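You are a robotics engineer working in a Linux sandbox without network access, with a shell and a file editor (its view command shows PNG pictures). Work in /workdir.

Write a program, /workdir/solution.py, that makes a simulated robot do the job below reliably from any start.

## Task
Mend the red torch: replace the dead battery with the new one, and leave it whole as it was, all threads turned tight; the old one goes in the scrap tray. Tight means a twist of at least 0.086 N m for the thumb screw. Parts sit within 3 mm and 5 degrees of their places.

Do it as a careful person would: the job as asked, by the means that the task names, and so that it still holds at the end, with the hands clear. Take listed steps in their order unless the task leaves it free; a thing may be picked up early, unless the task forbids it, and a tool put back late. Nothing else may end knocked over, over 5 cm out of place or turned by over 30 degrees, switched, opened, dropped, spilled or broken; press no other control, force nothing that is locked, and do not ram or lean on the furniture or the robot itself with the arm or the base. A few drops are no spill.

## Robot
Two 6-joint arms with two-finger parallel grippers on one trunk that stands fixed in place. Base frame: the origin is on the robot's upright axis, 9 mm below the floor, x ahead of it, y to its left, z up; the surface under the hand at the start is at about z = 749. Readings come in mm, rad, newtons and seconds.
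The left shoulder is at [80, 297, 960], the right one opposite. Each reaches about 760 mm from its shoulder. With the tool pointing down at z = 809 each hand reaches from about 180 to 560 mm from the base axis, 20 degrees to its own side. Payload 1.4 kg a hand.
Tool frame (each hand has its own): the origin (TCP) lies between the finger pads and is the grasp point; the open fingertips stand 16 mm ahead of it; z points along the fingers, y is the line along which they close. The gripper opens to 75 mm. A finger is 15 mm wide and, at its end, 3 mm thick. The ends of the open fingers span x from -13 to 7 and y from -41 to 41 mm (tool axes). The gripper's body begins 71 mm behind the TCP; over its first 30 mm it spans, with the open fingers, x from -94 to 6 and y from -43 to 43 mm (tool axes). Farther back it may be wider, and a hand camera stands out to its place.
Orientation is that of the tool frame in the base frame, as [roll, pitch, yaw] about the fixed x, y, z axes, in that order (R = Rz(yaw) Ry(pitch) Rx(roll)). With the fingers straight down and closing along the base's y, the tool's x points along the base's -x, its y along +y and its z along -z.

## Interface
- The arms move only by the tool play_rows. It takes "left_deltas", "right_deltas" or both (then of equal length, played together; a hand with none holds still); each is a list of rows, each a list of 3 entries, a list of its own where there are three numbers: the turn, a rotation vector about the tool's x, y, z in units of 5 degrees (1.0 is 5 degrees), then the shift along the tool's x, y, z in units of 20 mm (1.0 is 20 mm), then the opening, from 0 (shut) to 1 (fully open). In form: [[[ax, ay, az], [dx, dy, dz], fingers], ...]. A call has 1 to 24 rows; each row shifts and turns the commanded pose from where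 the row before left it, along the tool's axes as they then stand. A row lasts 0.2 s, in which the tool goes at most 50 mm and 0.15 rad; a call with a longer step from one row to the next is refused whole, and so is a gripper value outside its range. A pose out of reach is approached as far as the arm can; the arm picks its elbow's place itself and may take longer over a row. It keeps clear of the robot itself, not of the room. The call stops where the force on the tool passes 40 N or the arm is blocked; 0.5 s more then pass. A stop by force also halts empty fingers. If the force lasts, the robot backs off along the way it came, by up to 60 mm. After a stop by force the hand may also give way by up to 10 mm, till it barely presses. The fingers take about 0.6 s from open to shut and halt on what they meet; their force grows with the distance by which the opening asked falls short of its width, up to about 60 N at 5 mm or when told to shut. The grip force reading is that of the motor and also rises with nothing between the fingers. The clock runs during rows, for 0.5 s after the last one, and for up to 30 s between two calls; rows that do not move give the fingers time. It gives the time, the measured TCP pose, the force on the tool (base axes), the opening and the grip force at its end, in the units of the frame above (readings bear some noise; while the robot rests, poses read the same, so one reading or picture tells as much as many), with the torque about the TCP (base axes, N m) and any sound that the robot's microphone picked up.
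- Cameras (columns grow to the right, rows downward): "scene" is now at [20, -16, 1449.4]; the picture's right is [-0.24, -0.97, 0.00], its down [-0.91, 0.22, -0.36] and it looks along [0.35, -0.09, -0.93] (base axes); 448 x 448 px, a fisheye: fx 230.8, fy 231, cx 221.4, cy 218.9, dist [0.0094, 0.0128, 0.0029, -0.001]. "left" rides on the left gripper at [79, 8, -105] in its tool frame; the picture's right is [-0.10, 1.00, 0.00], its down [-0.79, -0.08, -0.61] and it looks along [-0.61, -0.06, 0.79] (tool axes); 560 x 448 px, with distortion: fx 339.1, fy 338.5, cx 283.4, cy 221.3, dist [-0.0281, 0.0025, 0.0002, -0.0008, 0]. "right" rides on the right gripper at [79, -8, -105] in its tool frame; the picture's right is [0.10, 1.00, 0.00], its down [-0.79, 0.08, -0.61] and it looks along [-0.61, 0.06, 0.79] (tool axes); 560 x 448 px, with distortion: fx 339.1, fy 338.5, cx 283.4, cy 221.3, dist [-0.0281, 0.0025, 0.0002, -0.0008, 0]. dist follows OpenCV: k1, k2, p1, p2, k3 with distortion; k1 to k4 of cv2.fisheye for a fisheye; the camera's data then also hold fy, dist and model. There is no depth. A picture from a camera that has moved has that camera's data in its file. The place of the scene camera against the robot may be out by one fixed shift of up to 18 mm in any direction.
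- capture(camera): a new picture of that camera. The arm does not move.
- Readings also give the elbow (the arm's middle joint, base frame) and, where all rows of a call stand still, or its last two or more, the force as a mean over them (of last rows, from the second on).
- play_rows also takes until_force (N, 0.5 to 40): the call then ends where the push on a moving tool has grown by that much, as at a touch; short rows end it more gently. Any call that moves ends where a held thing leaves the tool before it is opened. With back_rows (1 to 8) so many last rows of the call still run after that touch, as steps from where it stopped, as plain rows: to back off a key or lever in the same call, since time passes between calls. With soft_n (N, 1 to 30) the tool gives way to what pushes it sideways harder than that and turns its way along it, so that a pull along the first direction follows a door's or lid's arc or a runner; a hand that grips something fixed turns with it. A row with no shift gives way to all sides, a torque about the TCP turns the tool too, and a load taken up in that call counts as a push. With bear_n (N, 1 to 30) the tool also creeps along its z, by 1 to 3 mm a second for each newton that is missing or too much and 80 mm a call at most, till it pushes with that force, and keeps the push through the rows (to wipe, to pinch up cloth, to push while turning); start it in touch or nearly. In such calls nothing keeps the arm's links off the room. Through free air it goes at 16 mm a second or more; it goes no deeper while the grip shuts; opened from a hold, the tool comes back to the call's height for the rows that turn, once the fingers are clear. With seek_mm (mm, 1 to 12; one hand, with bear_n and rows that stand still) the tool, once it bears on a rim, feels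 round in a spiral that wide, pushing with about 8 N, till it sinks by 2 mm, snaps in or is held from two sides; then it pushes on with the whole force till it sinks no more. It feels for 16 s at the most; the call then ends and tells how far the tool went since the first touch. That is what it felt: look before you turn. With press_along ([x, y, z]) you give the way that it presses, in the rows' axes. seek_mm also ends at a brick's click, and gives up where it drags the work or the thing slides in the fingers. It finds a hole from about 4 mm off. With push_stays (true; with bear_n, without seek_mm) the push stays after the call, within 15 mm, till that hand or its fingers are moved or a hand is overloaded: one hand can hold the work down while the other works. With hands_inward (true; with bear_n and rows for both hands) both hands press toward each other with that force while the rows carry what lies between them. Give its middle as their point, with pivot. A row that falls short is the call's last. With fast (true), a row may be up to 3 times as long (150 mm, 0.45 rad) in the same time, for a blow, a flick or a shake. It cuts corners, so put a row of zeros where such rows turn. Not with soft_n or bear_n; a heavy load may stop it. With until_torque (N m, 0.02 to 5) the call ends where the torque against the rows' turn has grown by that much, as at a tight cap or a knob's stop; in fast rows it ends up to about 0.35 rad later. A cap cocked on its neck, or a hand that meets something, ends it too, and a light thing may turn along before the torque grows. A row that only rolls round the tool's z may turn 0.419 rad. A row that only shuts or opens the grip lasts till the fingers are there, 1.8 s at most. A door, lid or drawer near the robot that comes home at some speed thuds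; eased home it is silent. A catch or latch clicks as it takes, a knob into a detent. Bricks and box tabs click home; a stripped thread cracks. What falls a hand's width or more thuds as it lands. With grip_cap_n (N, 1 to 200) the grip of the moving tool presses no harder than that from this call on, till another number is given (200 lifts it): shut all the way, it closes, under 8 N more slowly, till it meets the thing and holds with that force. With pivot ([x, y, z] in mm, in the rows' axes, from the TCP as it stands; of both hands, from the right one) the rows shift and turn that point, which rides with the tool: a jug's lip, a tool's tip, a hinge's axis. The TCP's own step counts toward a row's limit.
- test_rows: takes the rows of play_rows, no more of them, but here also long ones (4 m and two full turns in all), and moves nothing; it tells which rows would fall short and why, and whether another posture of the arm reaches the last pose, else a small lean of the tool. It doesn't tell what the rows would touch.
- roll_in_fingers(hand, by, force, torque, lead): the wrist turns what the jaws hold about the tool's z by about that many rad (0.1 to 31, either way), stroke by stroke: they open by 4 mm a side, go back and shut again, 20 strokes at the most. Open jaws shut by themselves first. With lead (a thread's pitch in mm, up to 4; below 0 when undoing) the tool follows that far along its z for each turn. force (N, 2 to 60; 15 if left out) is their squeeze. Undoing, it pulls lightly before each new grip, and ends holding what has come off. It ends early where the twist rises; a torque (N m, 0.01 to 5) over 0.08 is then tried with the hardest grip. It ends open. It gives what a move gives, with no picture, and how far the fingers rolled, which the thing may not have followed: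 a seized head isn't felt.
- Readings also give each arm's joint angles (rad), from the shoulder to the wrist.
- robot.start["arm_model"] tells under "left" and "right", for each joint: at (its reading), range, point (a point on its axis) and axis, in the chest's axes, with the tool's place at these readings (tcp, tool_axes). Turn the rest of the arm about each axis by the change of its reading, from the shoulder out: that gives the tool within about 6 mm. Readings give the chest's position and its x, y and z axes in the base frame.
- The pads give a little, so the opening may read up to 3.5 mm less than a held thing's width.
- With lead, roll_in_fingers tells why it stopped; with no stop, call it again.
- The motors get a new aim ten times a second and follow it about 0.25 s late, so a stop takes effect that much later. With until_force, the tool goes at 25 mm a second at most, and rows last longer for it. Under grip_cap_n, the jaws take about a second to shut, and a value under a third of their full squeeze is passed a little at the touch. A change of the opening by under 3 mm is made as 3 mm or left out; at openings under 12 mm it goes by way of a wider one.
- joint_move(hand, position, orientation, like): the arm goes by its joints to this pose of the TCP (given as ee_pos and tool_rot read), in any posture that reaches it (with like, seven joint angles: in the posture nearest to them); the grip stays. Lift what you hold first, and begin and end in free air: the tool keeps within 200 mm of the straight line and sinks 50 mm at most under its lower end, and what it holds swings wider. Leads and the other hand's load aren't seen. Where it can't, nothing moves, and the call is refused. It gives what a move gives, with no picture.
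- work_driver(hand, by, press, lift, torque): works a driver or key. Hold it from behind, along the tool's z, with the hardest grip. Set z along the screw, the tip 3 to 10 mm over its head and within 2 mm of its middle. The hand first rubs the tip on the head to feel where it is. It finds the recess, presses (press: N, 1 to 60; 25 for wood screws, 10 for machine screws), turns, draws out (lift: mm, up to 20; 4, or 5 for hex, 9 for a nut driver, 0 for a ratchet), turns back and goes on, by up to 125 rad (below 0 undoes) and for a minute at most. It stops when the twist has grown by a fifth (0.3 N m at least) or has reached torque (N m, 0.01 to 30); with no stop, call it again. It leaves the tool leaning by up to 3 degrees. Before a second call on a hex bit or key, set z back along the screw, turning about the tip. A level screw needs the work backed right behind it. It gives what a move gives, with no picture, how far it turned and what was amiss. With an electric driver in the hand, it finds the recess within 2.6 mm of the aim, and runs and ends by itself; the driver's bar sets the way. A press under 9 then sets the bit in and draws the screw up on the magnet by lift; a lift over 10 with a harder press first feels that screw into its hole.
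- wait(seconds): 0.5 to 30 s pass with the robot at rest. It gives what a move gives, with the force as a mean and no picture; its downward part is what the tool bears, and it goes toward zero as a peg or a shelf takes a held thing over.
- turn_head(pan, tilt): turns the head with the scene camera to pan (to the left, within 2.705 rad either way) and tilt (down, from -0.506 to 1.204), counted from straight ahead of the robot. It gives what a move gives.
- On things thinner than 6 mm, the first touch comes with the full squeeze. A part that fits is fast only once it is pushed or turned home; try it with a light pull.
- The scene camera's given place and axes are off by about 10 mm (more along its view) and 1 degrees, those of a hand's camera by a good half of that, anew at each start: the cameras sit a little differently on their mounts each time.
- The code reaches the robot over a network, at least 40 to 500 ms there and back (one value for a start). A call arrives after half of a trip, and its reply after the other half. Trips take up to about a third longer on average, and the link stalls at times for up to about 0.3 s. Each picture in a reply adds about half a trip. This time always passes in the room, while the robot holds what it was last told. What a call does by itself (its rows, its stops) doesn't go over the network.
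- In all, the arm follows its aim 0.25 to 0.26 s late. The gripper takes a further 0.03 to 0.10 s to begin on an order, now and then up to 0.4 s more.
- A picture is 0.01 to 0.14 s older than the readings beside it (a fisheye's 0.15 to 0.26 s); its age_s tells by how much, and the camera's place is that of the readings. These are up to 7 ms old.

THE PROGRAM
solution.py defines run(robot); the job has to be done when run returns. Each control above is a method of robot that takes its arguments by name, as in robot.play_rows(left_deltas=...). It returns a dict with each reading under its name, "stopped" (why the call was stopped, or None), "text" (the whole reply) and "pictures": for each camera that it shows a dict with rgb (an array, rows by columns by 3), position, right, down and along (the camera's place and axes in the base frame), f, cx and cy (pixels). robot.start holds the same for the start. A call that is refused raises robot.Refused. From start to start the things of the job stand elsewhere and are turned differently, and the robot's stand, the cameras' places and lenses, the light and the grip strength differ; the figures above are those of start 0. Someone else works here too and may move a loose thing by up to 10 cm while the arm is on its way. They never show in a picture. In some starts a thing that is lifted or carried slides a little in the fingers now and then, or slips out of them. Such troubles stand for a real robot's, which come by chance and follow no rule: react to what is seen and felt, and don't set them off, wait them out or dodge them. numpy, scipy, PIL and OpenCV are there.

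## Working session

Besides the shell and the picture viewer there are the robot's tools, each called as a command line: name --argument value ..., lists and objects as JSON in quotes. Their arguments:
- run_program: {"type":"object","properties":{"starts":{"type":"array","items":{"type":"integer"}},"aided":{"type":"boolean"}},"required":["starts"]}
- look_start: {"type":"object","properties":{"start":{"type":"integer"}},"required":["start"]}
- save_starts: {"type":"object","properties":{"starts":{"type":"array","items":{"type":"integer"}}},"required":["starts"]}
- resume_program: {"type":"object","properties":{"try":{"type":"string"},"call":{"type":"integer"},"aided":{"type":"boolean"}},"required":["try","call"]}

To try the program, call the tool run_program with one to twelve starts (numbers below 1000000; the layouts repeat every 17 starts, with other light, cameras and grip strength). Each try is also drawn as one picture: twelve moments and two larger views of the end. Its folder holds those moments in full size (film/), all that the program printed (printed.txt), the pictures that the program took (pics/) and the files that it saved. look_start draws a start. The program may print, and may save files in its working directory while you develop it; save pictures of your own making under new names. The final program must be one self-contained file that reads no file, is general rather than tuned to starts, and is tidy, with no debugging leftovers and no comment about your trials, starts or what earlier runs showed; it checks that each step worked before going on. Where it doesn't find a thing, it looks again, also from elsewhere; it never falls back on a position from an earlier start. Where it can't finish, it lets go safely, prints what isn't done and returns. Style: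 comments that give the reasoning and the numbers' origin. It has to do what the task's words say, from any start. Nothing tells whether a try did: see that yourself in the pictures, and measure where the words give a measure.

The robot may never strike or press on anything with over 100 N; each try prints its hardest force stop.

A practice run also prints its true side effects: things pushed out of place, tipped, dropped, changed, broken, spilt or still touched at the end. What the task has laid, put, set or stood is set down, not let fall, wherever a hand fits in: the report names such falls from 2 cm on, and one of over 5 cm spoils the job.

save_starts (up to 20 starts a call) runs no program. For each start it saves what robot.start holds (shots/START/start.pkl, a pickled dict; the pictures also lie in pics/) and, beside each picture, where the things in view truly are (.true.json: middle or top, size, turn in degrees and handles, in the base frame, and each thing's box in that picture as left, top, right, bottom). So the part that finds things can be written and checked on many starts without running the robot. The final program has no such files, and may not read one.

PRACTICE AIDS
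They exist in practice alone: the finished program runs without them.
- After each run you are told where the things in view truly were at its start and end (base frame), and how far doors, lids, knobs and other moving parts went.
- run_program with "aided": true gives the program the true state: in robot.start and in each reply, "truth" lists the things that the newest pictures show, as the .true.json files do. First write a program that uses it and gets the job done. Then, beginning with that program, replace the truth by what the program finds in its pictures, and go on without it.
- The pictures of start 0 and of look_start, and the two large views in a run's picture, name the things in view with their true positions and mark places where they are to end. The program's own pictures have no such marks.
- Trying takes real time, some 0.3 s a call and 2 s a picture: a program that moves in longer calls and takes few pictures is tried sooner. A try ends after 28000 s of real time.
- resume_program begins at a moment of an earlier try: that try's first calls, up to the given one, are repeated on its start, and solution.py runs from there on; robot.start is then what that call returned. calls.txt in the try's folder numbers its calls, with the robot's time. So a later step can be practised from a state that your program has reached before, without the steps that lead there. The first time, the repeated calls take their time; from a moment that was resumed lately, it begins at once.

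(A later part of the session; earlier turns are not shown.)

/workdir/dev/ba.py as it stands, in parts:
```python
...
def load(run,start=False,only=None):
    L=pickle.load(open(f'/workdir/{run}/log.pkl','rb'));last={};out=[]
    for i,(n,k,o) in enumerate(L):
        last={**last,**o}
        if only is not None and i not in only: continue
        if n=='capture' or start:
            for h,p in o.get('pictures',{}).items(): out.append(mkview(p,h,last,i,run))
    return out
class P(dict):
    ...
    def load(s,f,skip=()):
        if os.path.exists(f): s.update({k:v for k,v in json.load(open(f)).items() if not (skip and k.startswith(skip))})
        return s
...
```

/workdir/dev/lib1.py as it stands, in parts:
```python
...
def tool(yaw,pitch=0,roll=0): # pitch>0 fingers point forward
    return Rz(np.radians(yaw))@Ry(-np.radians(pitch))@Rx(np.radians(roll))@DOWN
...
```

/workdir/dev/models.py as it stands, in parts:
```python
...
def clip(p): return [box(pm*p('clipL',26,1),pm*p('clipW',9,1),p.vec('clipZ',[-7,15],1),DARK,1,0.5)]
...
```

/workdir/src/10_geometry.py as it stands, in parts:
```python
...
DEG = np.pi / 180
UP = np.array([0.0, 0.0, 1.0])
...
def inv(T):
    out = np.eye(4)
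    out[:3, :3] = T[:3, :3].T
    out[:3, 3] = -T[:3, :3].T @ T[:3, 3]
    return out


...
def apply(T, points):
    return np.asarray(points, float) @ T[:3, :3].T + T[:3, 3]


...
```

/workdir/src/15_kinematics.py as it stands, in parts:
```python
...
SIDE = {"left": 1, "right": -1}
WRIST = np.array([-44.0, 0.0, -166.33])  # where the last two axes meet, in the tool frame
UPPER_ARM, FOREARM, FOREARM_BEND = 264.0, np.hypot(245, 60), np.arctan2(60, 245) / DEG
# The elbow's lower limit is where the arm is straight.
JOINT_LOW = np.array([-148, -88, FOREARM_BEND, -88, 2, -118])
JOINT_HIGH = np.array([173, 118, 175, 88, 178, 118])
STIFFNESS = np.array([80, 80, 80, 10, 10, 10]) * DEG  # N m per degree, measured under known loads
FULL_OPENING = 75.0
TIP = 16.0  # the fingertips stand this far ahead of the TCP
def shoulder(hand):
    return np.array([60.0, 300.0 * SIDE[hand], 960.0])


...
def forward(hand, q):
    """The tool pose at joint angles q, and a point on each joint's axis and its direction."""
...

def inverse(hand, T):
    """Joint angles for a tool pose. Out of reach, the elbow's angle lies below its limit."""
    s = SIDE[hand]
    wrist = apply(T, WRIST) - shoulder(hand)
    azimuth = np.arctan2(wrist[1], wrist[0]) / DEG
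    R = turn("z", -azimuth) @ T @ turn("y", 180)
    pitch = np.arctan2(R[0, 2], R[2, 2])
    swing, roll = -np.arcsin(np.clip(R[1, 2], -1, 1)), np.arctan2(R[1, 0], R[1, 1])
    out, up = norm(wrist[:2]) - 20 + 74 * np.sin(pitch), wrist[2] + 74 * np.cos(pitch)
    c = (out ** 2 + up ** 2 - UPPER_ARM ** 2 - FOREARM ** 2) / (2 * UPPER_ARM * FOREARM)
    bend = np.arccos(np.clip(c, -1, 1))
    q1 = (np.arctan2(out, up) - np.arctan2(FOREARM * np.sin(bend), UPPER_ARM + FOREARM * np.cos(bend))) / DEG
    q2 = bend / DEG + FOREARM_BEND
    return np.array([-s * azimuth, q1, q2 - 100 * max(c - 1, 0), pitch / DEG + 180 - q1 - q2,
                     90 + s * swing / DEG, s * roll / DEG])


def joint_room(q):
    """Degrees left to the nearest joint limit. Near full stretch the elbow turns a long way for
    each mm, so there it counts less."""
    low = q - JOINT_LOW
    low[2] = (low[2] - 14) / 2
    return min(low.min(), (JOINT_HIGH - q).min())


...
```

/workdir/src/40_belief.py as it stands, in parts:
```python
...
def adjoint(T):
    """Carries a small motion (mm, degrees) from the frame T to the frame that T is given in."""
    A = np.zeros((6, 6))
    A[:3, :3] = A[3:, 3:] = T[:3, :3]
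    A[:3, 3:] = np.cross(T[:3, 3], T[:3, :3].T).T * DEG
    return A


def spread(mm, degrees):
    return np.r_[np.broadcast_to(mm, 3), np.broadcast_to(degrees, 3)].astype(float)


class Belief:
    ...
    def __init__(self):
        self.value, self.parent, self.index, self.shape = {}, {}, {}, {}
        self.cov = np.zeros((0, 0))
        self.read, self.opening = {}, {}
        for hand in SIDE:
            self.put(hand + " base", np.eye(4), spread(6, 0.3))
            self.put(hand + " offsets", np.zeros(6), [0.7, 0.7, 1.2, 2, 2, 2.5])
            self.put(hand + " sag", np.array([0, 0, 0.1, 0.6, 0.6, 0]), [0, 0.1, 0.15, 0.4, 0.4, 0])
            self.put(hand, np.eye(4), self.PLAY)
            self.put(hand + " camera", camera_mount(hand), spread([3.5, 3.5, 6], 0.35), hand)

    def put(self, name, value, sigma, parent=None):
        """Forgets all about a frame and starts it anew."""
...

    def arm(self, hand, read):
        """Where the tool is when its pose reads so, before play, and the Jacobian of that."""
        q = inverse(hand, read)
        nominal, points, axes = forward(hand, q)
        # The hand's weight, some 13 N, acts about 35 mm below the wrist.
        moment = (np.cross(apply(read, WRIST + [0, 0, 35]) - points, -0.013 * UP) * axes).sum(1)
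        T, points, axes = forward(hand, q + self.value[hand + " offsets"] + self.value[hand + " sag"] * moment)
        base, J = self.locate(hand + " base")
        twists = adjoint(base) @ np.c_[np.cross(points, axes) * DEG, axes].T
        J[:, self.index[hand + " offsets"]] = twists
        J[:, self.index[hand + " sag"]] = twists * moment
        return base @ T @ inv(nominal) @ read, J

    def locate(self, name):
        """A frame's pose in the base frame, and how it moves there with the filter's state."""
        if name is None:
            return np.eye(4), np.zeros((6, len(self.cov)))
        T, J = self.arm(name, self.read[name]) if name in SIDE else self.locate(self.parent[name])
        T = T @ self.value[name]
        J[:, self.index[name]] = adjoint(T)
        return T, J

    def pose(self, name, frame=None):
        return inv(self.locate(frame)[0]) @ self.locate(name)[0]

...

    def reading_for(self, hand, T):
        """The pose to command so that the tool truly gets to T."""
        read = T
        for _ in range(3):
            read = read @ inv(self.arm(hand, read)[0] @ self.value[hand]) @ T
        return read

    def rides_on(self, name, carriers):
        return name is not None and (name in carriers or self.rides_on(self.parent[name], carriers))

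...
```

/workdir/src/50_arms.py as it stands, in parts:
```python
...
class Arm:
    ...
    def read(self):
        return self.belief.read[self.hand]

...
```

```bash
cd /workdir && cat dev/x.py dev/reach.py dev/det.py dev/pics.py dev/ortho.py dev/stiff.py dev/txt.py; ls runs; cat runs/023*/printed.txt | tail -50
```

```text
def viewpose(arm,target,yaw,pitch,dist,up=0.25,roll=0):
    T=pointing(yaw,pitch,roll);C=T@camera_mount(arm.hand)
    return shift(*(target-apply(C,unit(np.array([0,-up,1]))*dist)))@T
def setup(rig):
    b=rig.belief;t=DEV.truth['case cover']
    T=shift(*t['centre'][:2],t['foot_top_z'][0])@turn('z',t['yaw'])@shift(0,-14.5,-40)
    b.put('table',T,spread(3,[.05,.05,1]))
    def add(n,s,T,sig,par): b.put(n,T,sig,par);b.shape[n]=s
    add('cradle',CRADLE,shift(0,0,40),spread(0.01,0.01),'table')
    add('body',BODY,shift(0,0,40),spread([.7,.7,.1],[.2,.1,.4]),'table')
    add('cover',COVER,np.eye(4),spread(.1,.1),'body')
    add('clip',CLIP,shift(-36,62,-8),spread(.3,.3),'body')
    add('screw0',SCREW,shift(-102,0,-4.9),spread(.2,.1),'body');add('screw1',SCREW,shift(40,0,-4.9),spread(.2,.1),'body')
    add('block',BLOCK,shift(-209,95,0),spread([5,5,.1],[0,0,3]),'table')
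    DEV.torch=T
    for h in SIDE:
        pic=Picture(rig.robot.start['pictures'][h]);pic.camera=h+' camera'
        b.fit(pic,[h],shapes=[gripper(h,b.opening[h],True)])
def run(robot):
    rig=Rig(robot);dev_truth(robot.start);DEV.log.append(('start',{},dict(robot.start)))
    try:
        if RESUME: DEV.torch=dev_resume(rig)
        else: setup(rig)
        main(rig,rig.belief,rig.left,rig.right)
    finally: dev_snap(rig,'end',DEV.torch);dev_save()
def snap(rig,t=''): dev_snap(rig,t,DEV.torch)
def tr(rig,*names):
    for t in rig.readings.get('truth',[]):
        if 'centre' in t and any(n in t['name'] for n in names):
            T=inv(DEV.torch)@shift(*t['centre']);print('    true',t['name'],T[:3,3].round(1),t.get('size'),'yaw',round(wrap(t.get('yaw',0)-yaw_of(DEV.torch))),'tilt',t.get('tilt'),np.array(t.get('foot_top_z',[0,0]))-DEV.torch[2,3])
def see(rig,b,L,s):
    b.loosen('body',spread([2,1,.1],[.5,.1,.5]));b.loosen(s,spread([.1,.1,1.5],[.2,.2,0]))
    v=DEV.verbose;DEV.verbose=False;pic=L.look();sh=b.fit(pic,['cover','body','cradle','clip',s]);DEV.verbose=v
    print('   seen',round(sh,2),to_vector(b.value['body']),to_vector(b.value[s]));tr(rig,'screw')
def yawrange(arm,G,m=6):
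    A=np.arange(-200,280,4.);ok=np.array([arm.room(G(a))>m for a in A]);best=(0,0);i=0
    for k,g in itertools.groupby(ok):
        n=len(list(g))
        if k and n>best[1]-best[0]: best=(i,i+n)
        i+=n
    return A[best[0]],A[best[1]-1]
def survey(rig,b,L,target,views,names,dist=190):
    for yaw,pitch,roll in views:
        V=b.pose('table')@viewpose(L,np.array(target,float),yaw,pitch,dist,roll=roll)
        z=(inv(b.pose('table'))@V)[2,3]
        if z<115: V=raised(V,115-z)
        if L.room(V)<3: print('skip',yaw,pitch,roll);continue
        v=DEV.verbose;DEV.verbose=False
        L.swing(V);pic=L.look();print('view',DEV.n,[round(b.fit(pic,n),2) for n in names]);DEV.verbose=v
VIEWS=[(0,-20,0),(40,0,0),(90,-15,0),(90,20,0),(135,5,0),(0,20,0),(-45,0,0),(-80,15,0),(-80,-15,0)]
def main(rig,b,L,R):
    tb=lambda x,y,z,*a: b.pose('table')@shift(x,y,z)@pointing(*a)@shift(0,0,-TIP)
    R.move(raised(R.pose,80));R.swing(tb(30,-200,170,105,35),75)
    for a in ((-40,0,100,10),(-40,0,100,100),(-40,0,100,-75),(0,0,100,20,45)):
        L.swing(tb(*a),75);b.fit(L.look(),['cradle']);b.fit(R.look(),['cradle']);R.look()
from lib import *
from ortho import truth,torchframe
BAT=[(267,1,-66),(221,39,-113),(196,71,39),(97,123,-6),(213,32,98),(248,114,179),(163,147,-16),(222,-7,-36),(-1,133,39),(248,20,131),(232,173,-61),(173,90,110),(218,79,148),(220,128,46),(254,42,-172),(223,-13,-17),(144,142,159)]
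C=sorted(itertools.product(('left','right'),(0,180),(0,-12,-24,-33),(0,10,-10,20,-20,30,-30),range(0,58,4),(0,10,-10)),key=lambda c:c[4]+1.5*abs(c[3])+abs(c[2])+3*abs(c[5]))
def plan(B,things,z0):
    for h,flip,off,skew,pitch,roll in C:
        G=B@turn('z',flip)@shift(off,0,17)@turn('x',roll)@pointing(skew,pitch)@shift(0,0,-TIP)
        G=shift(*(B@turn('z',flip+skew))[:3,0]*6*np.tan(pitch*DEG))@G
        if joint_room(h,G)<0: continue
        P=apply(G,hand_points(h,75))
        if P[:,2].min()<z0+5 or BATTERY.gap(apply(inv(B),P))<2: continue
        if all(S.gap(apply(inv(T),P))>5 for S,T in things): return h,flip,off,skew,pitch,roll
if __name__=='__main__':
  for s in range(17):
    T=torchframe(s);t=truth(s)['scrap tray'];things=[(OPEN_BODY,T@shift(0,0,40)),(CRADLE,T),(TRAY,shift(*t['centre'][:2],T[2,3])@turn('z',t['yaw']))]
    B=T@shift(*BAT[s][:2])@turn('z',BAT[s][2])
    print(s,[(int(norm((B[:3,3]-shoulder(h))[:2])),int((yaw_of(B)-np.arctan2(*(B[:3,3]-shoulder(h))[1::-1])/DEG+90)%180-90)) for h in SIDE],plan(B,things,T[2,3]))
from lib import *
from ortho import truth,torchframe
DEV.verbose=False
for s in map(int,sys.argv[1:]):
    d=pickle.load(open(f'/workdir/shots/{s}/start.pkl','rb'));b=Belief();T=torchframe(s);t0=time.time()
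    for h in SIDE: b.take_reading(h,toolpose(d,h),75)
    P={h:Picture(d['pictures'][h]) for h in d['pictures']};sh=[]
    for h in SIDE: P[h].camera=h+' camera';sh.append(b.fit(P[h],[h],shapes=[gripper(h,75,True)]))
    print(s,'fingers',np.array(sh))
    for h in P:
        C=P[h].stated if h=='scene' else b.pose(h+' camera')
        M=detect(P[h],inv(C)@shift(0,0,740),WHOLE_TORCH,((200,750),(-450,500)),b.scene(C),spread([6,6,10],[2,2,3]),3)
        print('   ',h,*['%.2f %s'%(m.share,to_vector(inv(T)@C@m.poses[0]).round()) for m in M],'%.1fs'%(time.time()-t0))
"""pics.py run n1 n2 ... [-s scale] [-c cols] [--crop x0 y0 x1 y1 (in the upright picture)] : raw pictures by call number"""
import sys,cv2,numpy as np,glob,argparse,pickle
a=argparse.ArgumentParser();a.add_argument('run');a.add_argument('ns',nargs='*',type=int);a.add_argument('-c',type=int,default=2);a.add_argument('-s',type=float,default=1);a.add_argument('--crop',type=int,nargs=4);a.add_argument('-g',type=float,default=.8);a.add_argument('-f',action='store_true');a.add_argument('-l',type=int,default=0)
a=a.parse_args();d=glob.glob(f'/workdir/runs/{a.run}*')[0];L=[]
P=[(o['n'],k['camera'],o['pictures'][k['camera']]['rgb']) for n,k,o in pickle.load(open(d+'/log.pkl','rb')) if n=='capture']
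if not a.ns: print([f'{n}{c[0]}' for n,c,_ in P])
for n,c,im in P[-a.l:]:
    if a.ns and n not in a.ns: continue
    if not isinstance(im,np.ndarray) or im.ndim==1: im=cv2.imdecode(np.frombuffer(im,'u1'),1)
    im=im[...,::-1] if c=='scene' else im[::-1,::-1,::-1];im=(255*(im/255.)**a.g).astype('u1');k=1
    if a.f and glob.glob(f'{d}/fit_{n:04d}.jpg'): im=cv2.imread(f'{d}/fit_{n:04d}.jpg');k=2
    if a.crop: im=im[k*a.crop[1]:k*a.crop[3],k*a.crop[0]:k*a.crop[2]]
    im=cv2.resize(im,None,fx=a.s/k,fy=a.s/k,interpolation=cv2.INTER_CUBIC if a.s>k else cv2.INTER_AREA);cv2.putText(im,f'{n}{c[0]}',(3,14),0,.5,(0,255,255),1);L.append(im)
H=max(i.shape[0] for i in L);W=max(i.shape[1] for i in L)
L=[cv2.copyMakeBorder(i,0,H-i.shape[0],0,W-i.shape[1],0) for i in L];a.c=min(a.c,len(L))
while len(L)%a.c: L.append(L[0]*0)
cv2.imwrite('/workdir/dev/m.png',np.vstack([np.hstack(L[i:i+a.c]) for i in range(0,len(L),a.c)]))
from ba import *
def truth(s):
    T={}
    for c in ('scene','left','right'):
        for t in json.load(open(f'/workdir/shots/{s}/pics/000_{c}.true.json'))['things']:
            if 'centre' in t: T[t['name']]=t
    return T
def torchframe(s):
    t=truth(s)['case cover'];return shift(*t['centre'][:2],t['foot_top_z'][0])@turn('z',t['yaw'])@shift(0,-14.5,-40)
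if __name__=='__main__':
  L=[]
  for s in range(17):
    d=pickle.load(open(f'/workdir/shots/{s}/start.pkl','rb'));T=torchframe(s);k=2.4
    X,Y=np.meshgrid(np.arange(-400,450,k),np.arange(350,-330,-k));W=apply(T,np.stack([X,Y,0*X],-1))
    p=Picture(d['pictures'][sys.argv[1]]);u=p.project(apply(inv(p.stated),W))
    im=cv2.remap(d['pictures'][sys.argv[1]]['rgb'][...,::-1].copy(),u.astype('f4'),None,cv2.INTER_CUBIC);im=(255*(im/255.)**.7).astype('u1')
    px=lambda x,y:(int((x+400)/k),int((350-y)/k))
    for x in range(-300,401,100):
        for y in range(-300,301,100): cv2.circle(im,px(x,y),1,(255,255,255),-1)
    for sg,c in ((1,(0,255,0)),(-1,(255,0,255))):
        o=apply(inv(T),[60,300*sg,0]);cv2.circle(im,px(*o[:2]),int(487/k),c,1)
    cv2.putText(im,str(s),(3,15),0,.6,(0,255,255),2);L.append(im)
    print(s,{n[:7]:(apply(inv(T),t['centre'])[:2].round().tolist(),round(wrap(t['yaw']-yaw_of(T)))) for n,t in truth(s).items() if n in('leaflet','scrap tray','new battery')},'sh',apply(inv(T),[[60,300,0],[60,-300,0]])[:,:2].round().tolist())
  tile(L,4)
from lib import *
def trace(run,prev,n):
    st,arms,rd,_=pickle.loads(zlib.decompress(pickle.load(open(rundir(prev)+'/snaps.pkl','rb'))[n]));cmd={h:arms[h]['command'] for h in SIDE}
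    for c,k,o in pickle.load(open(rundir(run)+'/log.pkl','rb')):
        for h in SIDE:
            if h+'_deltas' in k:
                for a,d,j in k[h+'_deltas']: cmd[h]=cmd[h]@from_vector(np.r_[np.array(d)*20,np.array(a)*5])
                yield o['n'],h,cmd[h],toolpose(o,h),o
                if o['stopped']: cmd[h]=toolpose(o,h)
K=np.array([80,80,80,10,10,10.])*DEG
if __name__=='__main__':
 for run,prev,n,ns in (('022','021',302,range(350,363)),('020','018',222,(228,231,233,236,237,239,245,246,248,249)),('021','020',250,(255,257,258,259,261)),('018','017',186,range(187,205))):
  for n,h,C,T,o in trace(run,prev,n):
    if n in ns:
        q=inverse(h,T);dq=q-inverse(h,C);_,pts,ax=forward(h,q);tip=apply(T,[0,0,TIP]);J=np.cross(ax,tip-pts)/1000
        F=np.linalg.lstsq(J/K[:,None],dq,rcond=None)[0]
        print(n,h[0],dq,'F',F,'res',dq-J@F/K,'read',o[h+'_wrist_force'])
import sys,pickle,glob
L=pickle.load(open(glob.glob(f'/workdir/runs/{sys.argv[1]}*')[0]+'/log.pkl','rb'))
for n,k,o in L:
    if str(o.get('n')) in sys.argv[2:]:
        print('---',o['n'],n,{a:b for a,b in k.items() if not a.endswith('deltas')})
        print('\n'.join(l for l in o['text'].splitlines() if not l.startswith(('left_','right_','chest','head','truth'))))
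        print([k for k in o if not k.startswith(('left_','right_'))])
002_start1
003_start0
004_start0
005_start0
006_start0
007_start0
008_start0
009_start0
010_start0
011_start0
012_start0
013_start0
014_start0
015_start0
016_start0
017_start0
018_start0
019_start0
020_start0
021_start0
022_start0
023_start0
364 t574/36 R3  p[254.1 -82.5 136.4] r[-14.8 0.3 55.8] lag[2.2 -3.5 -5.0] F[-1 -0 -3] M[0.09 -0.01 -0.05] o0.0 g45.8 
365 t578/38 R16  p[36.5 -211.7 179.2] r[104.1 33.9 0.4] lag[4.1 -2.9 -3.9] F[-2 4 1] M[0.09 -0.02 -0.04] o75.0 g0.0 
366 t579/38 L2  p[-42.2 1.3 116.7] r[9.8 -0.0 -0.2] lag[-2.2 1.3 0.6] F[-3 -1 -1] M[0.04 -0.03 -0.02] o74.8 g0.1 
   fit l 0.92 z1.2 cradle 0.92/229 [ 0.5 -0.7  0.2 -0.1 -0.1 -0.1]
   fit r 0.91 z1.1 cradle 0.91/183 [ 1.3  0.4 -0.3  0.  -0.  -0.2]
370 t583/41 L12  p[-41.5 0.5 113.9] r[99.6 -0.4 0.3] lag[-1.9 0.2 -2.2] F[-2 -1 -1] M[-0.04 0.05 0.04] o74.8 g0.0 
   fit l 0.95 z0.8 cradle 0.95/256 [-0.1  0.2  0.1  0.   0.1  0.1]
   fit r 0.85 z0.4 cradle 0.85/186 [ 0.1  0.  -0.   0.   0.  -0. ]
374 t590/45 L24  p[-42.5 2.4 115.0] r[-74.7 0.1 -0.5] lag[-2.5 2.5 -1.1] F[-4 -3 -1] M[0.02 -0.04 0.05] o74.8 g0.1 
   fit l 0.81 z0.9 cradle 0.81/237 [ 0.4 -0.1 -0.3 -0.  -0.1 -0.1]
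   fit r 0.80 z0.5 cradle 0.80/186 [ 0.1  0.  -0.1 -0.   0.  -0. ]
378 t595/49 L15  p[-10.3 -4.1 108.5] r[19.7 44.6 0.3] lag[0.2 -0.5 -2.7] F[-2 -1 0] M[-0.03 0.05 -0.10] o74.8 g0.0 
   fit l 0.86 z2.2 cradle 0.86/113 [-0.7 -0.9 -1.3 -0.2  0.2  0.1]
   fit r 0.88 z0.3 cradle 0.88/188 [ 0.1  0.   0.   0.   0.  -0. ]
== SNAP 381 end
```

View /workdir/start0/pics/000_scene.png

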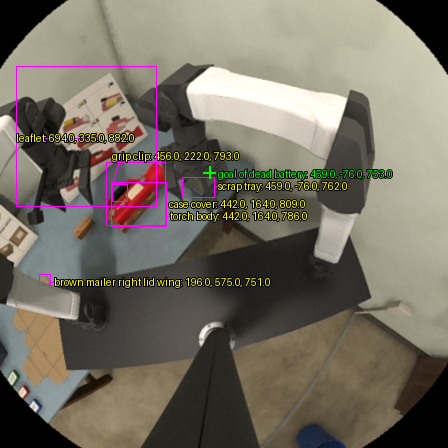

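View /workdir/dev/m_scene0.png

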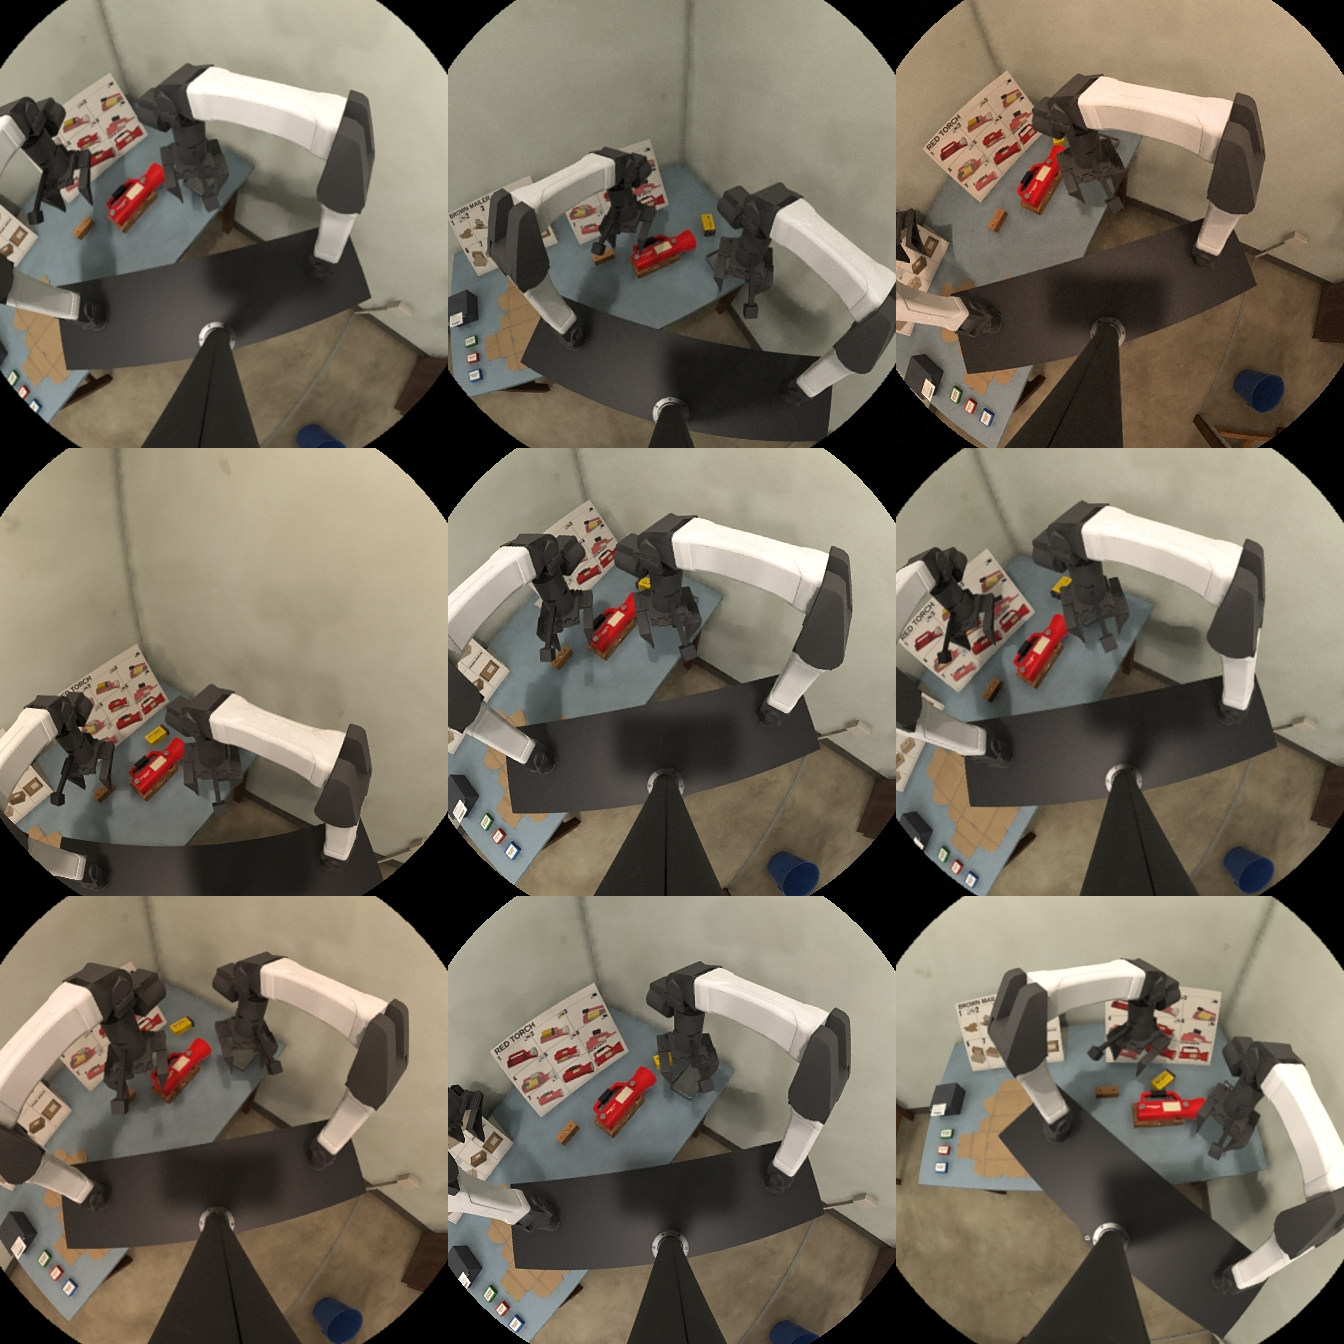

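```bash
cd /workdir && mkdir -p old && cp -r src old/src1 && cp dev/hooks.py old/hooks1.py && python3 - <<'E'
import re
p='src/15_kinematics.py';s=open(p).read()
s=s.replace('''# The elbow's lower limit is where the arm is straight.
JOINT_LOW = np.array([-148, -88, FOREARM_BEND, -88, 2, -118])
JOINT_HIGH = np.array([173, 118, 175, 88, 178, 118])
''','''LEAST_BEND = 12.0  # a straighter elbow gains only 3 mm of reach
JOINT_LOW = np.array([-148, -88, FOREARM_BEND + LEAST_BEND - 6, -88, 2, -118])
JOINT_HIGH = np.array([173, 118, 175, 88, 178, 118])
''')
s=s[:s.index('def inverse')]+'''def inverse(hand, T):
    """Joint angles for one tool pose or many, and the mm by which the arm could stretch further.
    Where that is below 0, the angles bring the wrist as near as it gets."""
    s, R = SIDE[hand], T[..., :3, :3]
    x, y, z = np.moveaxis(R @ WRIST + T[..., :3, 3] - shoulder(hand), -1, 0)
    azimuth = np.arctan2(y, x)
    cos, sin = np.cos(azimuth)[..., None], np.sin(azimuth)[..., None]
    ahead, aside = cos * R[..., 0, :] + sin * R[..., 1, :], cos * R[..., 1, :] - sin * R[..., 0, :]
    pitch = np.arctan2(-ahead[..., 2], -R[..., 2, 2])
    swing, roll = np.arcsin(np.clip(aside[..., 2], -1, 1)), np.arctan2(-aside[..., 0], aside[..., 1])
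    out, up = np.hypot(x, y) - 20 + 74 * np.sin(pitch), z + 74 * np.cos(pitch)
    c = (out ** 2 + up ** 2 - UPPER_ARM ** 2 - FOREARM ** 2) / (2 * UPPER_ARM * FOREARM)
    bend = np.arccos(np.clip(c, -1, np.cos(LEAST_BEND * DEG)))
    q1 = (np.arctan2(out, up) - np.arctan2(FOREARM * np.sin(bend), UPPER_ARM + FOREARM * np.cos(bend))) / DEG
    q2 = bend / DEG + FOREARM_BEND
    q = [-s * azimuth / DEG, q1, q2, pitch / DEG + 180 - q1 - q2, 90 + s * swing / DEG, s * roll / DEG]
    return np.stack(q, -1), (UPPER_ARM + FOREARM) * np.cos(LEAST_BEND * DEG / 2) - np.hypot(out, up)


def torques(hand, q, point):
    """The joints' torques in N m for each newton that acts on a point of the tool."""
    T, points, axes = forward(hand, q)
    return np.cross(axes, apply(T, point) - points) / 1000
'''
open(p,'w').write(s)

p='src/40_belief.py';s=open(p).read()
a=s.index('    def arm(self');b=s.index('    def locate')
s=s[:a]+'''    def burden(self, hand, q):
        """The joints' torques from the hand's weight, some 13 N just below the wrist, and its load."""
        return -13 * torques(hand, q, WRIST + 35 * UP)[:, 2] - self.load[hand] * torques(hand, q, TIP * UP)[:, 2]

    def arm(self, hand):
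        """Where the tool is by its reading, before play, and the Jacobian of that."""
        q = inverse(hand, self.read[hand])[0]
        burden = self.burden(hand, q)
        T, points, axes = forward(hand, q + self.value[hand + " offsets"] + self.value[hand + " sag"] * burden)
        base, J = self.locate(hand + " base")
        twists = adjoint(base) @ np.c_[np.cross(points, axes) * DEG, axes].T
        J[:, self.index[hand + " offsets"]] = twists
        J[:, self.index[hand + " sag"]] = twists * burden
        return base @ T @ inv(forward(hand, q)[0]) @ self.read[hand], J

'''+s[b:]
s=s.replace("self.arm(name, self.read[name])","self.arm(name)")
s=s.replace("self.read, self.opening = {}, {}","self.read, self.opening, self.load = {}, {}, dict.fromkeys(SIDE, 0.0)\n        self.put(\"cradle\", np.eye(4), spread(0, 0))")
a=s.index('    def reading_for');b=s.index('    def rides_on')
s=s[:a]+s[b:]
s=s.replace('''    def pose(self, name, frame=None):
''','''    def pose(self, name, frame="cradle"):
        """The torch's cradle is fixed to the bench, so all work is planned in its frame."""
''')
open(p,'w').write(s)
E
sed -n 1,200p runs/009*/printed.txt | tail -30; ls runs/009*; grep -n "" runs/022*/printed.txt | cut -c1-190 | sed -n 1,50p
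```

```text
    true thumb screw [40.5  1.  59. ] [18.0, 18.0, 45.0] yaw 1 tilt 0 [36. 81.]
55 t140/74 L23 fast=True p[43.4 0.7 88.6] r[-91.1 1.8 0.0] lag[1.7 -2.7 -1.1] F[7 3 -1] M[-0.04 0.02 0.04] o29.8 g0.1 
56 t146/83 L23 fast=True p[42.3 2.1 88.1] r[-90.7 1.9 -0.2] lag[0.7 -1.2 -1.6] F[8 2 -2] M[0.05 0.08 0.07] o29.8 g0.1 
57 t153/91 L23 fast=True p[43.5 1.0 89.1] r[-90.8 2.0 -0.2] lag[1.9 -2.3 -0.7] F[8 3 -1] M[0.07 0.04 0.06] o29.8 g0.0 
   seen 0.72 [ 1.76  0.34 40.22 -2.17  0.02  1.08] [40.05 -0.12 -3.4   0.09  0.    0.  ]
    true thumb screw [-100.   -1.   62.] [18.0, 18.0, 45.0] yaw 166 tilt 0 [40. 85.]
    true thumb screw [41.9  1.1 60. ] [18.0, 18.0, 45.0] yaw -50 tilt 0 [38. 83.]
59 t160/100 L23 fast=True p[42.6 2.0 88.6] r[-90.6 2.1 -0.1] lag[0.7 -1.9 -2.3] F[5 2 -1] M[-0.05 0.04 0.06] o29.8 g0.1 
60 t166/108 L23 fast=True p[43.1 3.4 88.8] r[-90.5 2.4 -0.1] lag[1.2 -0.6 -2.0] F[8 2 -1] M[0.02 0.05 0.07] o29.8 g0.1 
61 t172/116 L23 fast=True p[42.8 2.7 87.1] r[-90.8 2.3 -0.3] lag[0.9 -1.3 -3.8] F[-4 -3 -0] M[0.01 0.00 0.09] o29.8 g0.0 
   seen 0.7 [ 2.02  0.28 40.23 -1.93  0.01  0.98] [40.06 -0.16 -2.28  0.18  0.02  0.  ]
    true thumb screw [-100.   -1.   62.] [18.0, 18.0, 45.0] yaw 166 tilt 0 [40. 85.]
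    true thumb screw [41.9  1.1 61. ] [18.0, 18.0, 45.0] yaw -105 tilt 0 [39. 84.]
63 t179/125 L23 fast=True p[43.5 0.3 89.1] r[-90.9 2.2 -0.3] lag[1.4 -3.3 -2.8] F[0 0 1] M[-0.07 0.04 0.07] o29.8 g0.0 
64 t185/132 L23 fast=True p[43.4 1.7 89.0] r[-90.8 2.0 -0.2] lag[1.3 -1.9 -3.0] F[6 2 -0] M[-0.09 0.02 0.02] o29.6 g0.1 
65 t192/141 L23 fast=True p[42.6 0.2 89.2] r[-91.0 2.1 -0.2] lag[0.5 -3.4 -2.7] F[7 3 -1] M[-0.03 0.06 0.05] o29.8 g0.0 
   seen 0.68 [ 2.88 -0.09 40.33 -1.85  0.08  0.56] [40.09 -0.21 -1.37  0.28  0.08  0.  ]
    true thumb screw [-100.   -1.   62.] [18.0, 18.0, 45.0] yaw 166 tilt 0 [40. 85.]
    true thumb screw [41.9  1.1 62. ] [18.0, 18.0, 45.0] yaw -168 tilt 0 [40. 85.]
67 t198/151 L23 fast=True p[43.8 -0.0 90.2] r[-91.4 2.0 -0.1] lag[0.6 -2.8 -2.8] F[6 4 -1] M[-0.06 0.02 0.09] o29.6 g0.1 
   seen 0.69 [ 3.17 -0.01 40.32 -1.93  0.08  0.29] [40.06 -0.2  -1.27  0.23 -0.01  0.  ]
    true thumb screw [-99.4  -0.2  62. ] [18.0, 18.0, 45.0] yaw 166 tilt 0 [40. 85.]
    true thumb screw [41.9  1.1 62. ] [18.0, 18.0, 45.0] yaw 57 tilt 0 [40. 85.]
== SNAP 68 screw1
69 t200/153 L2  p[43.0 -0.7 128.4] r[-91.3 2.2 -0.3] lag[-1.0 -0.6 -2.3] F[-6 -3 -1] M[0.02 -0.03 -0.08] o29.6 g0.0 
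70 t206/156 L23  p[-33.4 13.8 126.4] r[79.8 9.7 0.1] lag[0.5 -2.5 -2.1] F[-4 -4 -1] M[0.04 -0.00 -0.05] o74.8 g0.1 
   seen 0.81 [ 2.92  0.31 40.13 -0.9   0.05  0.23] [40.05 -0.19 -1.71  0.18 -0.08  0.  ]
    true thumb screw [-99.4  -0.2  62. ] [18.0, 18.0, 45.0] yaw 166 tilt 0 [40. 85.]
    true thumb screw [41.9  1.1 62. ] [18.0, 18.0, 45.0] yaw 57 tilt 0 [40. 85.]
== SNAP 71 seen
calls.txt
film
film.png
fit_0052.jpg
fit_0054.jpg
fit_0058.jpg
fit_0062.jpg
fit_0066.jpg
fit_0068.jpg
fit_0071.jpg
log.pkl
pics
printed.txt
snaps.pkl
solution.py
1:['cradle', 'body', 'cover', 'clip', 'screw0', 'screw1', 'block', 'new', 'tray', 'lamp', 'keeper', 'dead'] {'left base': None, 'left offsets': None, 'left sag': None, 'left': None, 'left ca
2:   fit r 0.97 z1.6 tray 0.97/171 [ 2.5  2.1 -0.9  0.   0.1  0.2]
3:   fit r 0.97 z1.5 new 0.97/199 [-0.1  2.3  0.4  0.2 -0.1  0.1]
4:304 t497/41 L23  p[-62.7 0.6 124.0] r[0.1 0.0 -0.1] lag[-2.7 0.7 -2.4] F[-6 -3 -1] M[-0.08 -0.01 0.07] o69.6 g0.0 
5:305 t499/42 L5  p[-60.7 0.7 106.0] r[-0.0 0.2 -0.0] lag[-0.7 0.7 0.0] F[0 0 2] M[-0.02 -0.01 0.03] o69.6 g0.1 
6:306 t500/42 L1  p[-60.2 0.3 105.6] r[-0.0 0.1 -0.1] lag[-1.2 0.3 -0.4] F[-2 -1 0] M[0.01 0.00 -0.04] o69.6 g0.1 
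7:307 t501/43 L1  p[-58.8 0.3 105.0] r[-0.1 0.1 -0.1] lag[-0.8 0.3 -1.0] F[-1 -1 -0] M[-0.04 0.01 -0.03] o69.6 g0.1 
8:308 t502/43 L1  p[-58.2 0.6 105.2] r[-0.1 0.2 0.0] lag[-1.2 0.6 -0.8] F[-2 -0 0] M[-0.01 -0.03 -0.01] o69.6 g0.1 
9:309 t503/44 L1  p[-57.2 1.3 104.7] r[-0.1 0.2 0.0] lag[-1.2 1.3 -1.3] F[-2 -1 -1] M[-0.01 -0.06 -0.01] o69.6 g0.0 
10:310 t504/44 L1  p[-56.7 0.3 105.4] r[-0.1 0.1 -0.1] lag[-1.7 0.2 -0.6] F[-2 0 -0] M[-0.02 -0.02 -0.04] o69.6 g0.0 
11:311 t505/44 L1  p[-56.8 -0.0 105.1] r[-0.2 0.1 -0.1] lag[-0.8 -0.1 -0.9] F[-5 -1 -0] M[0.00 -0.04 -0.06] o69.6 g0.1 
12:312 t506/45 L1  p[-57.0 0.7 105.2] r[-0.1 0.1 -0.1] lag[0.0 0.6 -0.8] F[1 0 0] M[-0.03 -0.00 -0.03] o69.6 g0.0 
13:313 t507/45 L1  p[-58.9 -0.4 104.0] r[-0.1 -0.1 -0.2] lag[-0.9 -0.4 -2.0] F[1 -0 0] M[-0.01 -0.02 0.02] o69.6 g0.1 
14:314 t508/46 L1  p[-59.8 -0.1 104.7] r[-0.0 -0.1 -0.2] lag[-0.8 -0.1 -1.3] F[2 1 -1] M[-0.03 0.01 0.01] o69.6 g0.2 
15:315 t509/46 L1  p[-61.0 -0.2 104.1] r[-0.0 -0.1 -0.3] lag[-1.0 -0.2 -1.9] F[0 0 0] M[0.00 -0.01 0.02] o69.6 g0.0 
16:316 t510/46 L1  p[-61.2 0.1 104.4] r[-0.0 -0.2 -0.2] lag[-0.2 0.1 -1.6] F[2 1 -0] M[-0.01 -0.01 0.04] o69.6 g0.1 
17:317 t511/47 L1  p[-62.2 -0.5 104.0] r[-0.0 -0.3 -0.3] lag[-0.2 -0.5 -2.0] F[2 0 -0] M[-0.07 -0.02 0.02] o69.6 g0.1 
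18:318 t512/47 L1  p[-62.5 -0.1 104.0] r[-0.0 -0.3 -0.3] lag[-0.5 -1.1 -2.0] F[2 0 0] M[-0.05 -0.03 0.03] o69.6 g0.2 
19:319 t512/48 L1  p[-63.5 1.1 104.0] r[-0.0 -0.3 -0.3] lag[-1.5 -0.9 -2.0] F[0 1 -1] M[-0.04 -0.02 0.01] o69.6 g0.0 
20:320 t514/48 L1  p[-64.2 2.5 104.2] r[-0.0 -0.3 -0.3] lag[-2.2 -0.4 -1.8] F[5 2 -1] M[0.03 -0.06 0.07] o69.6 g0.0 
21:321 t514/49 L1  p[-63.1 3.4 104.6] r[-0.1 -0.2 -0.2] lag[-1.1 -0.5 -1.4] F[-5 -4 1] M[0.00 -0.03 0.02] o69.6 g0.1 
22:322 t515/49 L1  p[-63.6 5.4 105.5] r[-0.0 -0.1 -0.1] lag[-1.6 0.5 -0.5] F[-1 0 -1] M[0.01 -0.02 0.02] o69.6 g0.0 
23:323 t516/49 L1  p[-63.5 4.6 105.4] r[-0.1 -0.1 -0.1] lag[-1.5 0.7 -0.6] F[3 2 0] M[0.01 0.02 -0.04] o69.6 g0.1 
24:324 t517/50 L1  p[-63.2 4.4 105.2] r[-0.1 -0.1 -0.2] lag[-1.2 1.5 -0.8] F[-0 1 0] M[-0.01 -0.04 -0.00] o69.6 g0.0 
25:325 t518/50 L1  p[-63.6 3.5 104.4] r[-0.1 -0.2 -0.2] lag[-1.6 1.6 -1.6] F[1 2 1] M[-0.02 0.02 -0.03] o69.6 g0.0 
26:326 t519/51 L1  p[-63.4 2.8 104.6] r[-0.2 -0.2 -0.2] lag[-1.4 1.9 -1.4] F[1 0 0] M[-0.01 -0.02 -0.04] o69.6 g0.1 
27:327 t520/51 L1  p[-63.7 1.5 103.8] r[-0.2 -0.3 -0.3] lag[-1.7 1.6 -2.2] F[1 2 1] M[-0.06 -0.04 -0.01] o69.6 g0.0 
28:328 t521/51 L1  p[-63.1 0.1 103.6] r[-0.2 -0.3 -0.3] lag[-1.1 1.2 -2.4] F[1 1 1] M[-0.03 0.01 -0.05] o69.6 g0.1 
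29:329 t522/52 L1  p[-63.6 -1.3 103.1] r[-0.2 -0.3 -0.3] lag[-1.6 0.7 -2.9] F[2 1 -0] M[-0.03 -0.01 -0.06] o69.6 g0.1 
30:330 t523/52 L1  p[-64.0 -1.4 103.5] r[-0.2 -0.4 -0.3] lag[-2.0 0.7 -3.5] F[0 1 -1] M[0.01 0.01 -0.02] o69.6 g0.0 
31:331 t524/53 L1  p[-64.1 -1.5 103.5] r[-0.2 -0.4 -0.3] lag[-2.1 0.5 -4.5] F[1 0 -0] M[-0.02 -0.04 -0.01] o69.6 g0.1 
32:332 t525/53 L1  p[-64.9 -1.5 104.1] r[-0.2 -0.5 -0.4] lag[-2.9 0.5 -4.9] F[-0 1 -1] M[-0.01 -0.02 -0.00] o69.6 g0.0 
33:333 t526/53 L1  p[-64.1 -1.5 106.6] r[-0.2 -0.3 -0.3] lag[-2.1 0.5 -3.4] F[4 3 -2] M[-0.01 -0.02 -0.03] o69.6 g0.2 
34:334 t527/54 L1  p[-64.6 -1.2 108.2] r[-0.1 -0.4 -0.4] lag[-2.6 0.8 -2.8] F[2 2 -2] M[-0.01 -0.02 0.01] o69.6 g0.0 
35:335 t528/54 L1  p[-64.1 -1.4 107.9] r[-0.2 -0.4 -0.3] lag[-2.1 0.6 -2.1] F[2 2 -0] M[-0.06 0.02 -0.03] o69.6 g0.1 
36:336 t529/55 L1  p[-64.1 -0.8 107.7] r[-0.1 -0.3 -0.3] lag[-2.1 1.3 -1.3] F[1 1 0] M[-0.02 -0.04 -0.00] o69.6 g0.1 
37:337 t530/55 L1  p[-63.7 -0.6 107.0] r[-0.1 -0.2 -0.2] lag[-1.7 1.5 -1.0] F[2 1 -0] M[0.00 0.00 0.00] o69.6 g0.1 
38:338 t531/55 L1  p[-63.8 -0.4 106.5] r[-0.1 -0.1 -0.2] lag[-1.8 1.7 -0.5] F[0 -0 -1] M[-0.00 -0.05 0.03] o69.6 g0.0 
39:339 t532/56 L1  p[-63.1 -0.5 105.6] r[-0.2 0.0 -0.1] lag[-1.1 1.5 -0.4] F[0 1 1] M[-0.02 -0.01 0.02] o69.6 g0.1 
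40:340 t533/56 L1  p[-62.3 -0.2 105.6] r[-0.2 0.2 -0.0] lag[-0.2 1.8 0.6] F[-0 -0 1] M[-0.03 -0.02 -0.05] o69.6 g0.1 
41:341 t534/57 L1  p[-62.8 0.5 104.8] r[-0.1 0.2 -0.0] lag[-0.8 2.5 0.8] F[1 -1 -0] M[-0.03 -0.01 0.04] o69.6 g0.0 
42:342 t537/58 L13  p[-63.9 -2.3 102.3] r[-0.1 -0.1 -0.2] lag[-1.8 -0.2 -1.7] F[0 -1 -0] M[-0.00 0.01 0.00] o69.6 g0.1 
43:343 t540/59 L13  p[-62.5 -1.2 103.6] r[0.1 -0.1 -0.2] lag[-0.5 0.9 -0.4] F[-4 -4 0] M[0.00 -0.03 0.06] o69.6 g0.1 
44:344 t544/61 L13  p[-64.2 -1.4 101.4] r[-0.1 -0.2 -0.2] lag[-2.1 0.6 -2.6] F[0 0 1] M[-0.01 -0.02 -0.03] o69.6 g0.0 
45:345 t547/62 L13  p[-63.7 -1.6 102.2] r[-0.1 -0.2 -0.2] lag[-1.7 0.4 -1.8] F[-0 -0 -1] M[0.01 0.02 -0.02] o69.6 g0.1 
46:346 t548/63 L3  p[-63.7 -1.6 102.2] r[-0.1 -0.1 -0.2] lag[-1.7 0.4 -1.8] F[1 1 0] M[-0.03 -0.02 0.05] o69.6 g0.1 
47:347 t550/63 L3  p[-63.7 -1.6 102.2] r[-0.1 -0.1 -0.2] lag[-1.7 0.4 -1.8] F[1 1 -0] M[-0.05 -0.03 -0.01] o69.6 g0.1 
48:348 t551/64 L3  p[-63.7 -1.6 102.2] r[-0.1 -0.1 -0.2] lag[-1.7 0.4 -1.8] F[-0 -1 1] M[-0.04 -0.07 -0.01] o69.6 g0.1 
49:== SNAP 348 steps
50:30.918013282753478 32.08976141290984
```

```bash
cd /workdir && for r in 009 013 018 021; do echo "#### $r"; awk '/^VIEWS=|^def main/{f=1} f' runs/${r}_start0/solution.py | grep -v '^VIEWS' | cut -c1-220; done; cut -c1-170 runs/013*/printed.txt | grep -v "fit\|true" | head -24
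```

```text
#### 009
def main(rig,b,L,R):
  for s,N in (('screw1',10),):
    G=lambda a,z=0,p=0: b.pose('body')@shift(*b.value[s][:3,3])@shift(0,0,z+41)@pointing(a,p)@shift(1,0,-(TIP-4))
    a0,a1=yawrange(L,G);print(a0,a1)
    L.move(raised(L.pose,30));L.swing(G(a0,25));see(rig,b,L,s)
    L.move(G(a0,1),jaws=30)
    n=10
    for i in range(N):
        if i%3==0: see(rig,b,L,s)
        go=[(b.reading_for('left',G(a,.3+(a-a0)/360*.7)),0) for a in np.linspace(a0,a1,n+1)]
        L.play([(go[0][0],30)]+go+[(go[-1][0],30)]+[(b.reading_for('left',G(a,1)),30) for a in np.linspace(a1,a0,n+1)[1:]],fast=True)
    see(rig,b,L,s);snap(rig,s)
  L.move(raised(L.pose,40));L.swing(b.pose('table')@viewpose(L,np.array([-30,30,50]),80,10,200),75)
  see(rig,b,L,s);snap(rig,'seen')
#### 013
def main(rig,b,L,R):
  for n in ('clip','screw0','screw1'): b.attach(n,'cover',spread([.3,.3,2],.5))
  b.put('cover',inv(shift(0,0,5)@pointing(0)@shift(0,0,-TIP)),spread([2,.3,2],[.3,1,.3]),'left')
  L.play([(P,0) for P in L.line(raised(L.command,45),8)]);pic=L.look();b.fit(pic,['cover','clip','screw1']);tr(rig,'');R.look();tr(rig,'')
  P=b.pose('table')@shift(-60,-150,0)@inv(b.value['cover'])
  R.move(b.pose('table')@shift(200,-200,200)@pointing(90,20))
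  L.move(raised(P,100));L.move(raised(P,20));L.move(raised(P,-2),4);L.look();tr(rig,'cover','clip','screw')
  b.attach('cover','table',spread([1,1,2],1));L.grip(75);L.move(raised(P,60));pic=L.look();tr(rig,'cover','clip','screw')
  for n in ('clip','screw0','screw1'): b.loosen(n,spread([.3,.3,3],.5))
  b.fit(pic,['cover','clip','screw1']);L.move(raised(P,120));snap(rig,'cover parked')
  b.loosen('body',spread([1,1,.1],[.5,.1,.5]))
  survey(rig,b,L,[-30,0,50],VIEWS,[['cradle','body']]);tr(rig,'')
#### 018
def main(rig,b,L,R):
    L.move(raised(L.pose,30));L.look()
    P=b.pose('table')@shift(-190,-40,0)@pointing(0)@shift(0,0,-TIP)
    L.move(raised(P,90));L.look();L.move(raised(P,15));L.move(raised(P,-3),4);L.grip(38);L.move(raised(P,50));L.look();tr(rig,'keeper');L.move(raised(P,110),jaws=75)
    snap(rig,'keeper parked')
    C=lambda h: b.pose('body')@shift(-33,0,2+h)@pointing(0)@shift(0,0,-TIP)
    L.swing(C(50),60);pic=L.look();b.fit(pic,['body','cradle'])
    L.move(C(0),10);L.settle(C(0),1,2);L.grip(0,40);L.look();snap(rig,'battery gripped')
    for h in (6,12,18,24):
        L.move(C(h),3);L.look();tr(rig,'dead','body')
        if DEV.truth['torch body']['centre'][2]>788: return
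    L.move(C(65));L.look();snap(rig,'battery out')
    P=b.pose('table')@shift(-70,140,19)@pointing(0)@shift(0,0,-TIP)
    L.move(raised(P,90));L.look();L.move(raised(P,15));L.move(raised(P,-2),4);L.grip(60);L.move(raised(P,50));L.look();tr(rig,'dead');L.move(raised(P,90),jaws=75)
    survey(rig,b,L,[-30,0,40],VIEWS[1:],[['cradle','body']],175);snap(rig,'empty')
    survey(rig,b,L,[-190,-10,0],[(0,0,0),(60,0,0),(120,0,0),(-60,0,0)],[['block']],150)
#### 021
def main(rig,b,L,R):
    H=lambda h,back=0: b.pose('body')@shift(25,-17,14+h)@pointing(100,58)@turn('z',90)@shift(0,0,-TIP-back)
    R.move(H(12),10);R.move(H(60,120))
    tb=lambda x,y,z,*a: b.pose('table')@shift(x,y,z)@pointing(*a)@shift(0,0,-TIP)
    R.swing(tb(200,-250,200,80),75);R.look()
    L.move(tb(-33,0,130,0));L.look()
    L.swing(tb(-270,20,80,90));L.move(tb(-270,20,30,90));L.move(tb(-270,20,12,90),5);L.look();L.grip(70);L.move(tb(-270,20,120,90));L.look()
    snap(rig,'dead parked')
    survey(rig,b,L,(-25,0,40),VIEWS+[(20,-30,0),(60,-25,0),(110,-25,0),(-30,-25,0)],[['cradle']],170)
    survey(rig,b,L,(-220,0,10),[(0,-20,0),(40,0,0),(90,-15,0),(90,20,0),(135,-5,0),(170,-20,0)],[['cradle','block']],170)
    survey(rig,b,R,(196,-125,10),[(0,-20,0),(40,0,0),(90,-15,0),(90,20,0),(135,-5,0),(170,-20,0),(60,-30,0)],[['cradle']],230)
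    snap(rig,'surveyed')
87 t226/21 L6  p[2.9 -1.7 119.2] r[0.1 -0.4 -0.9] lag[-0.7 -0.8 -6.9] F[-1 -0 -3] M[-0.02 0.00 0.02] o55.8 g17.8 
90 t229/26 R8  p[201.5 -203.4 202.9] r[90.1 20.4 0.2] lag[1.5 -3.4 2.9] F[-1 -2 -1] M[0.04 -0.00 -0.03] o75.0 g0.1 
91 t231/28 L6  p[-58.8 -152.3 117.6] r[0.2 0.5 -0.6] lag[0.1 -2.1 -3.5] F[7 1 -2] M[0.00 -0.01 0.03] o55.8 g17.8 
92 t232/30 L3  p[-56.1 -152.6 39.7] r[0.1 1.3 -0.5] lag[2.7 -2.5 -1.3] F[-1 -1 2] M[-0.08 0.03 -0.00] o55.8 g17.7 
93 t234/33 L6  p[-57.5 -153.4 21.9] r[0.1 0.9 -0.5] lag[1.3 -3.4 2.8] F[-2 -1 5] M[-0.19 0.00 0.04] o55.8 g18.0 
95 t236/34 L2  p[-57.3 -153.1 21.9] r[0.1 0.9 -0.5] lag[1.5 -3.1 2.8] F[-2 -0 1] M[-0.05 0.02 0.04] o74.8 g0.1 
96 t238/35 L3  p[-58.0 -153.4 76.7] r[-0.0 0.2 -0.5] lag[0.7 -3.4 -4.4] F[0 1 -2] M[-0.04 -0.05 -0.01] o74.8 g0.0 
98 t239/36 L3  p[-58.5 -152.8 138.8] r[0.0 0.3 -0.5] lag[0.3 -2.7 -2.3] F[1 1 -2] M[-0.08 -0.03 -0.00] o74.8 g0.1 
== SNAP 98 cover parked
skip 0 -20 0
view 100 [0.92]
view 102 [0.85]
view 104 [0.7]
view 106 [0.81]
view 108 [0.93]
view 110 [0.81]
view 112 [0.62]
view 114 [0.83]
== SNAP 114 end
```

```bash
cd /workdir && python3 dev/pics.py 023 367 371 379 368 -s 1.6 --crop 80 130 480 448
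```

```text
(no output)
```

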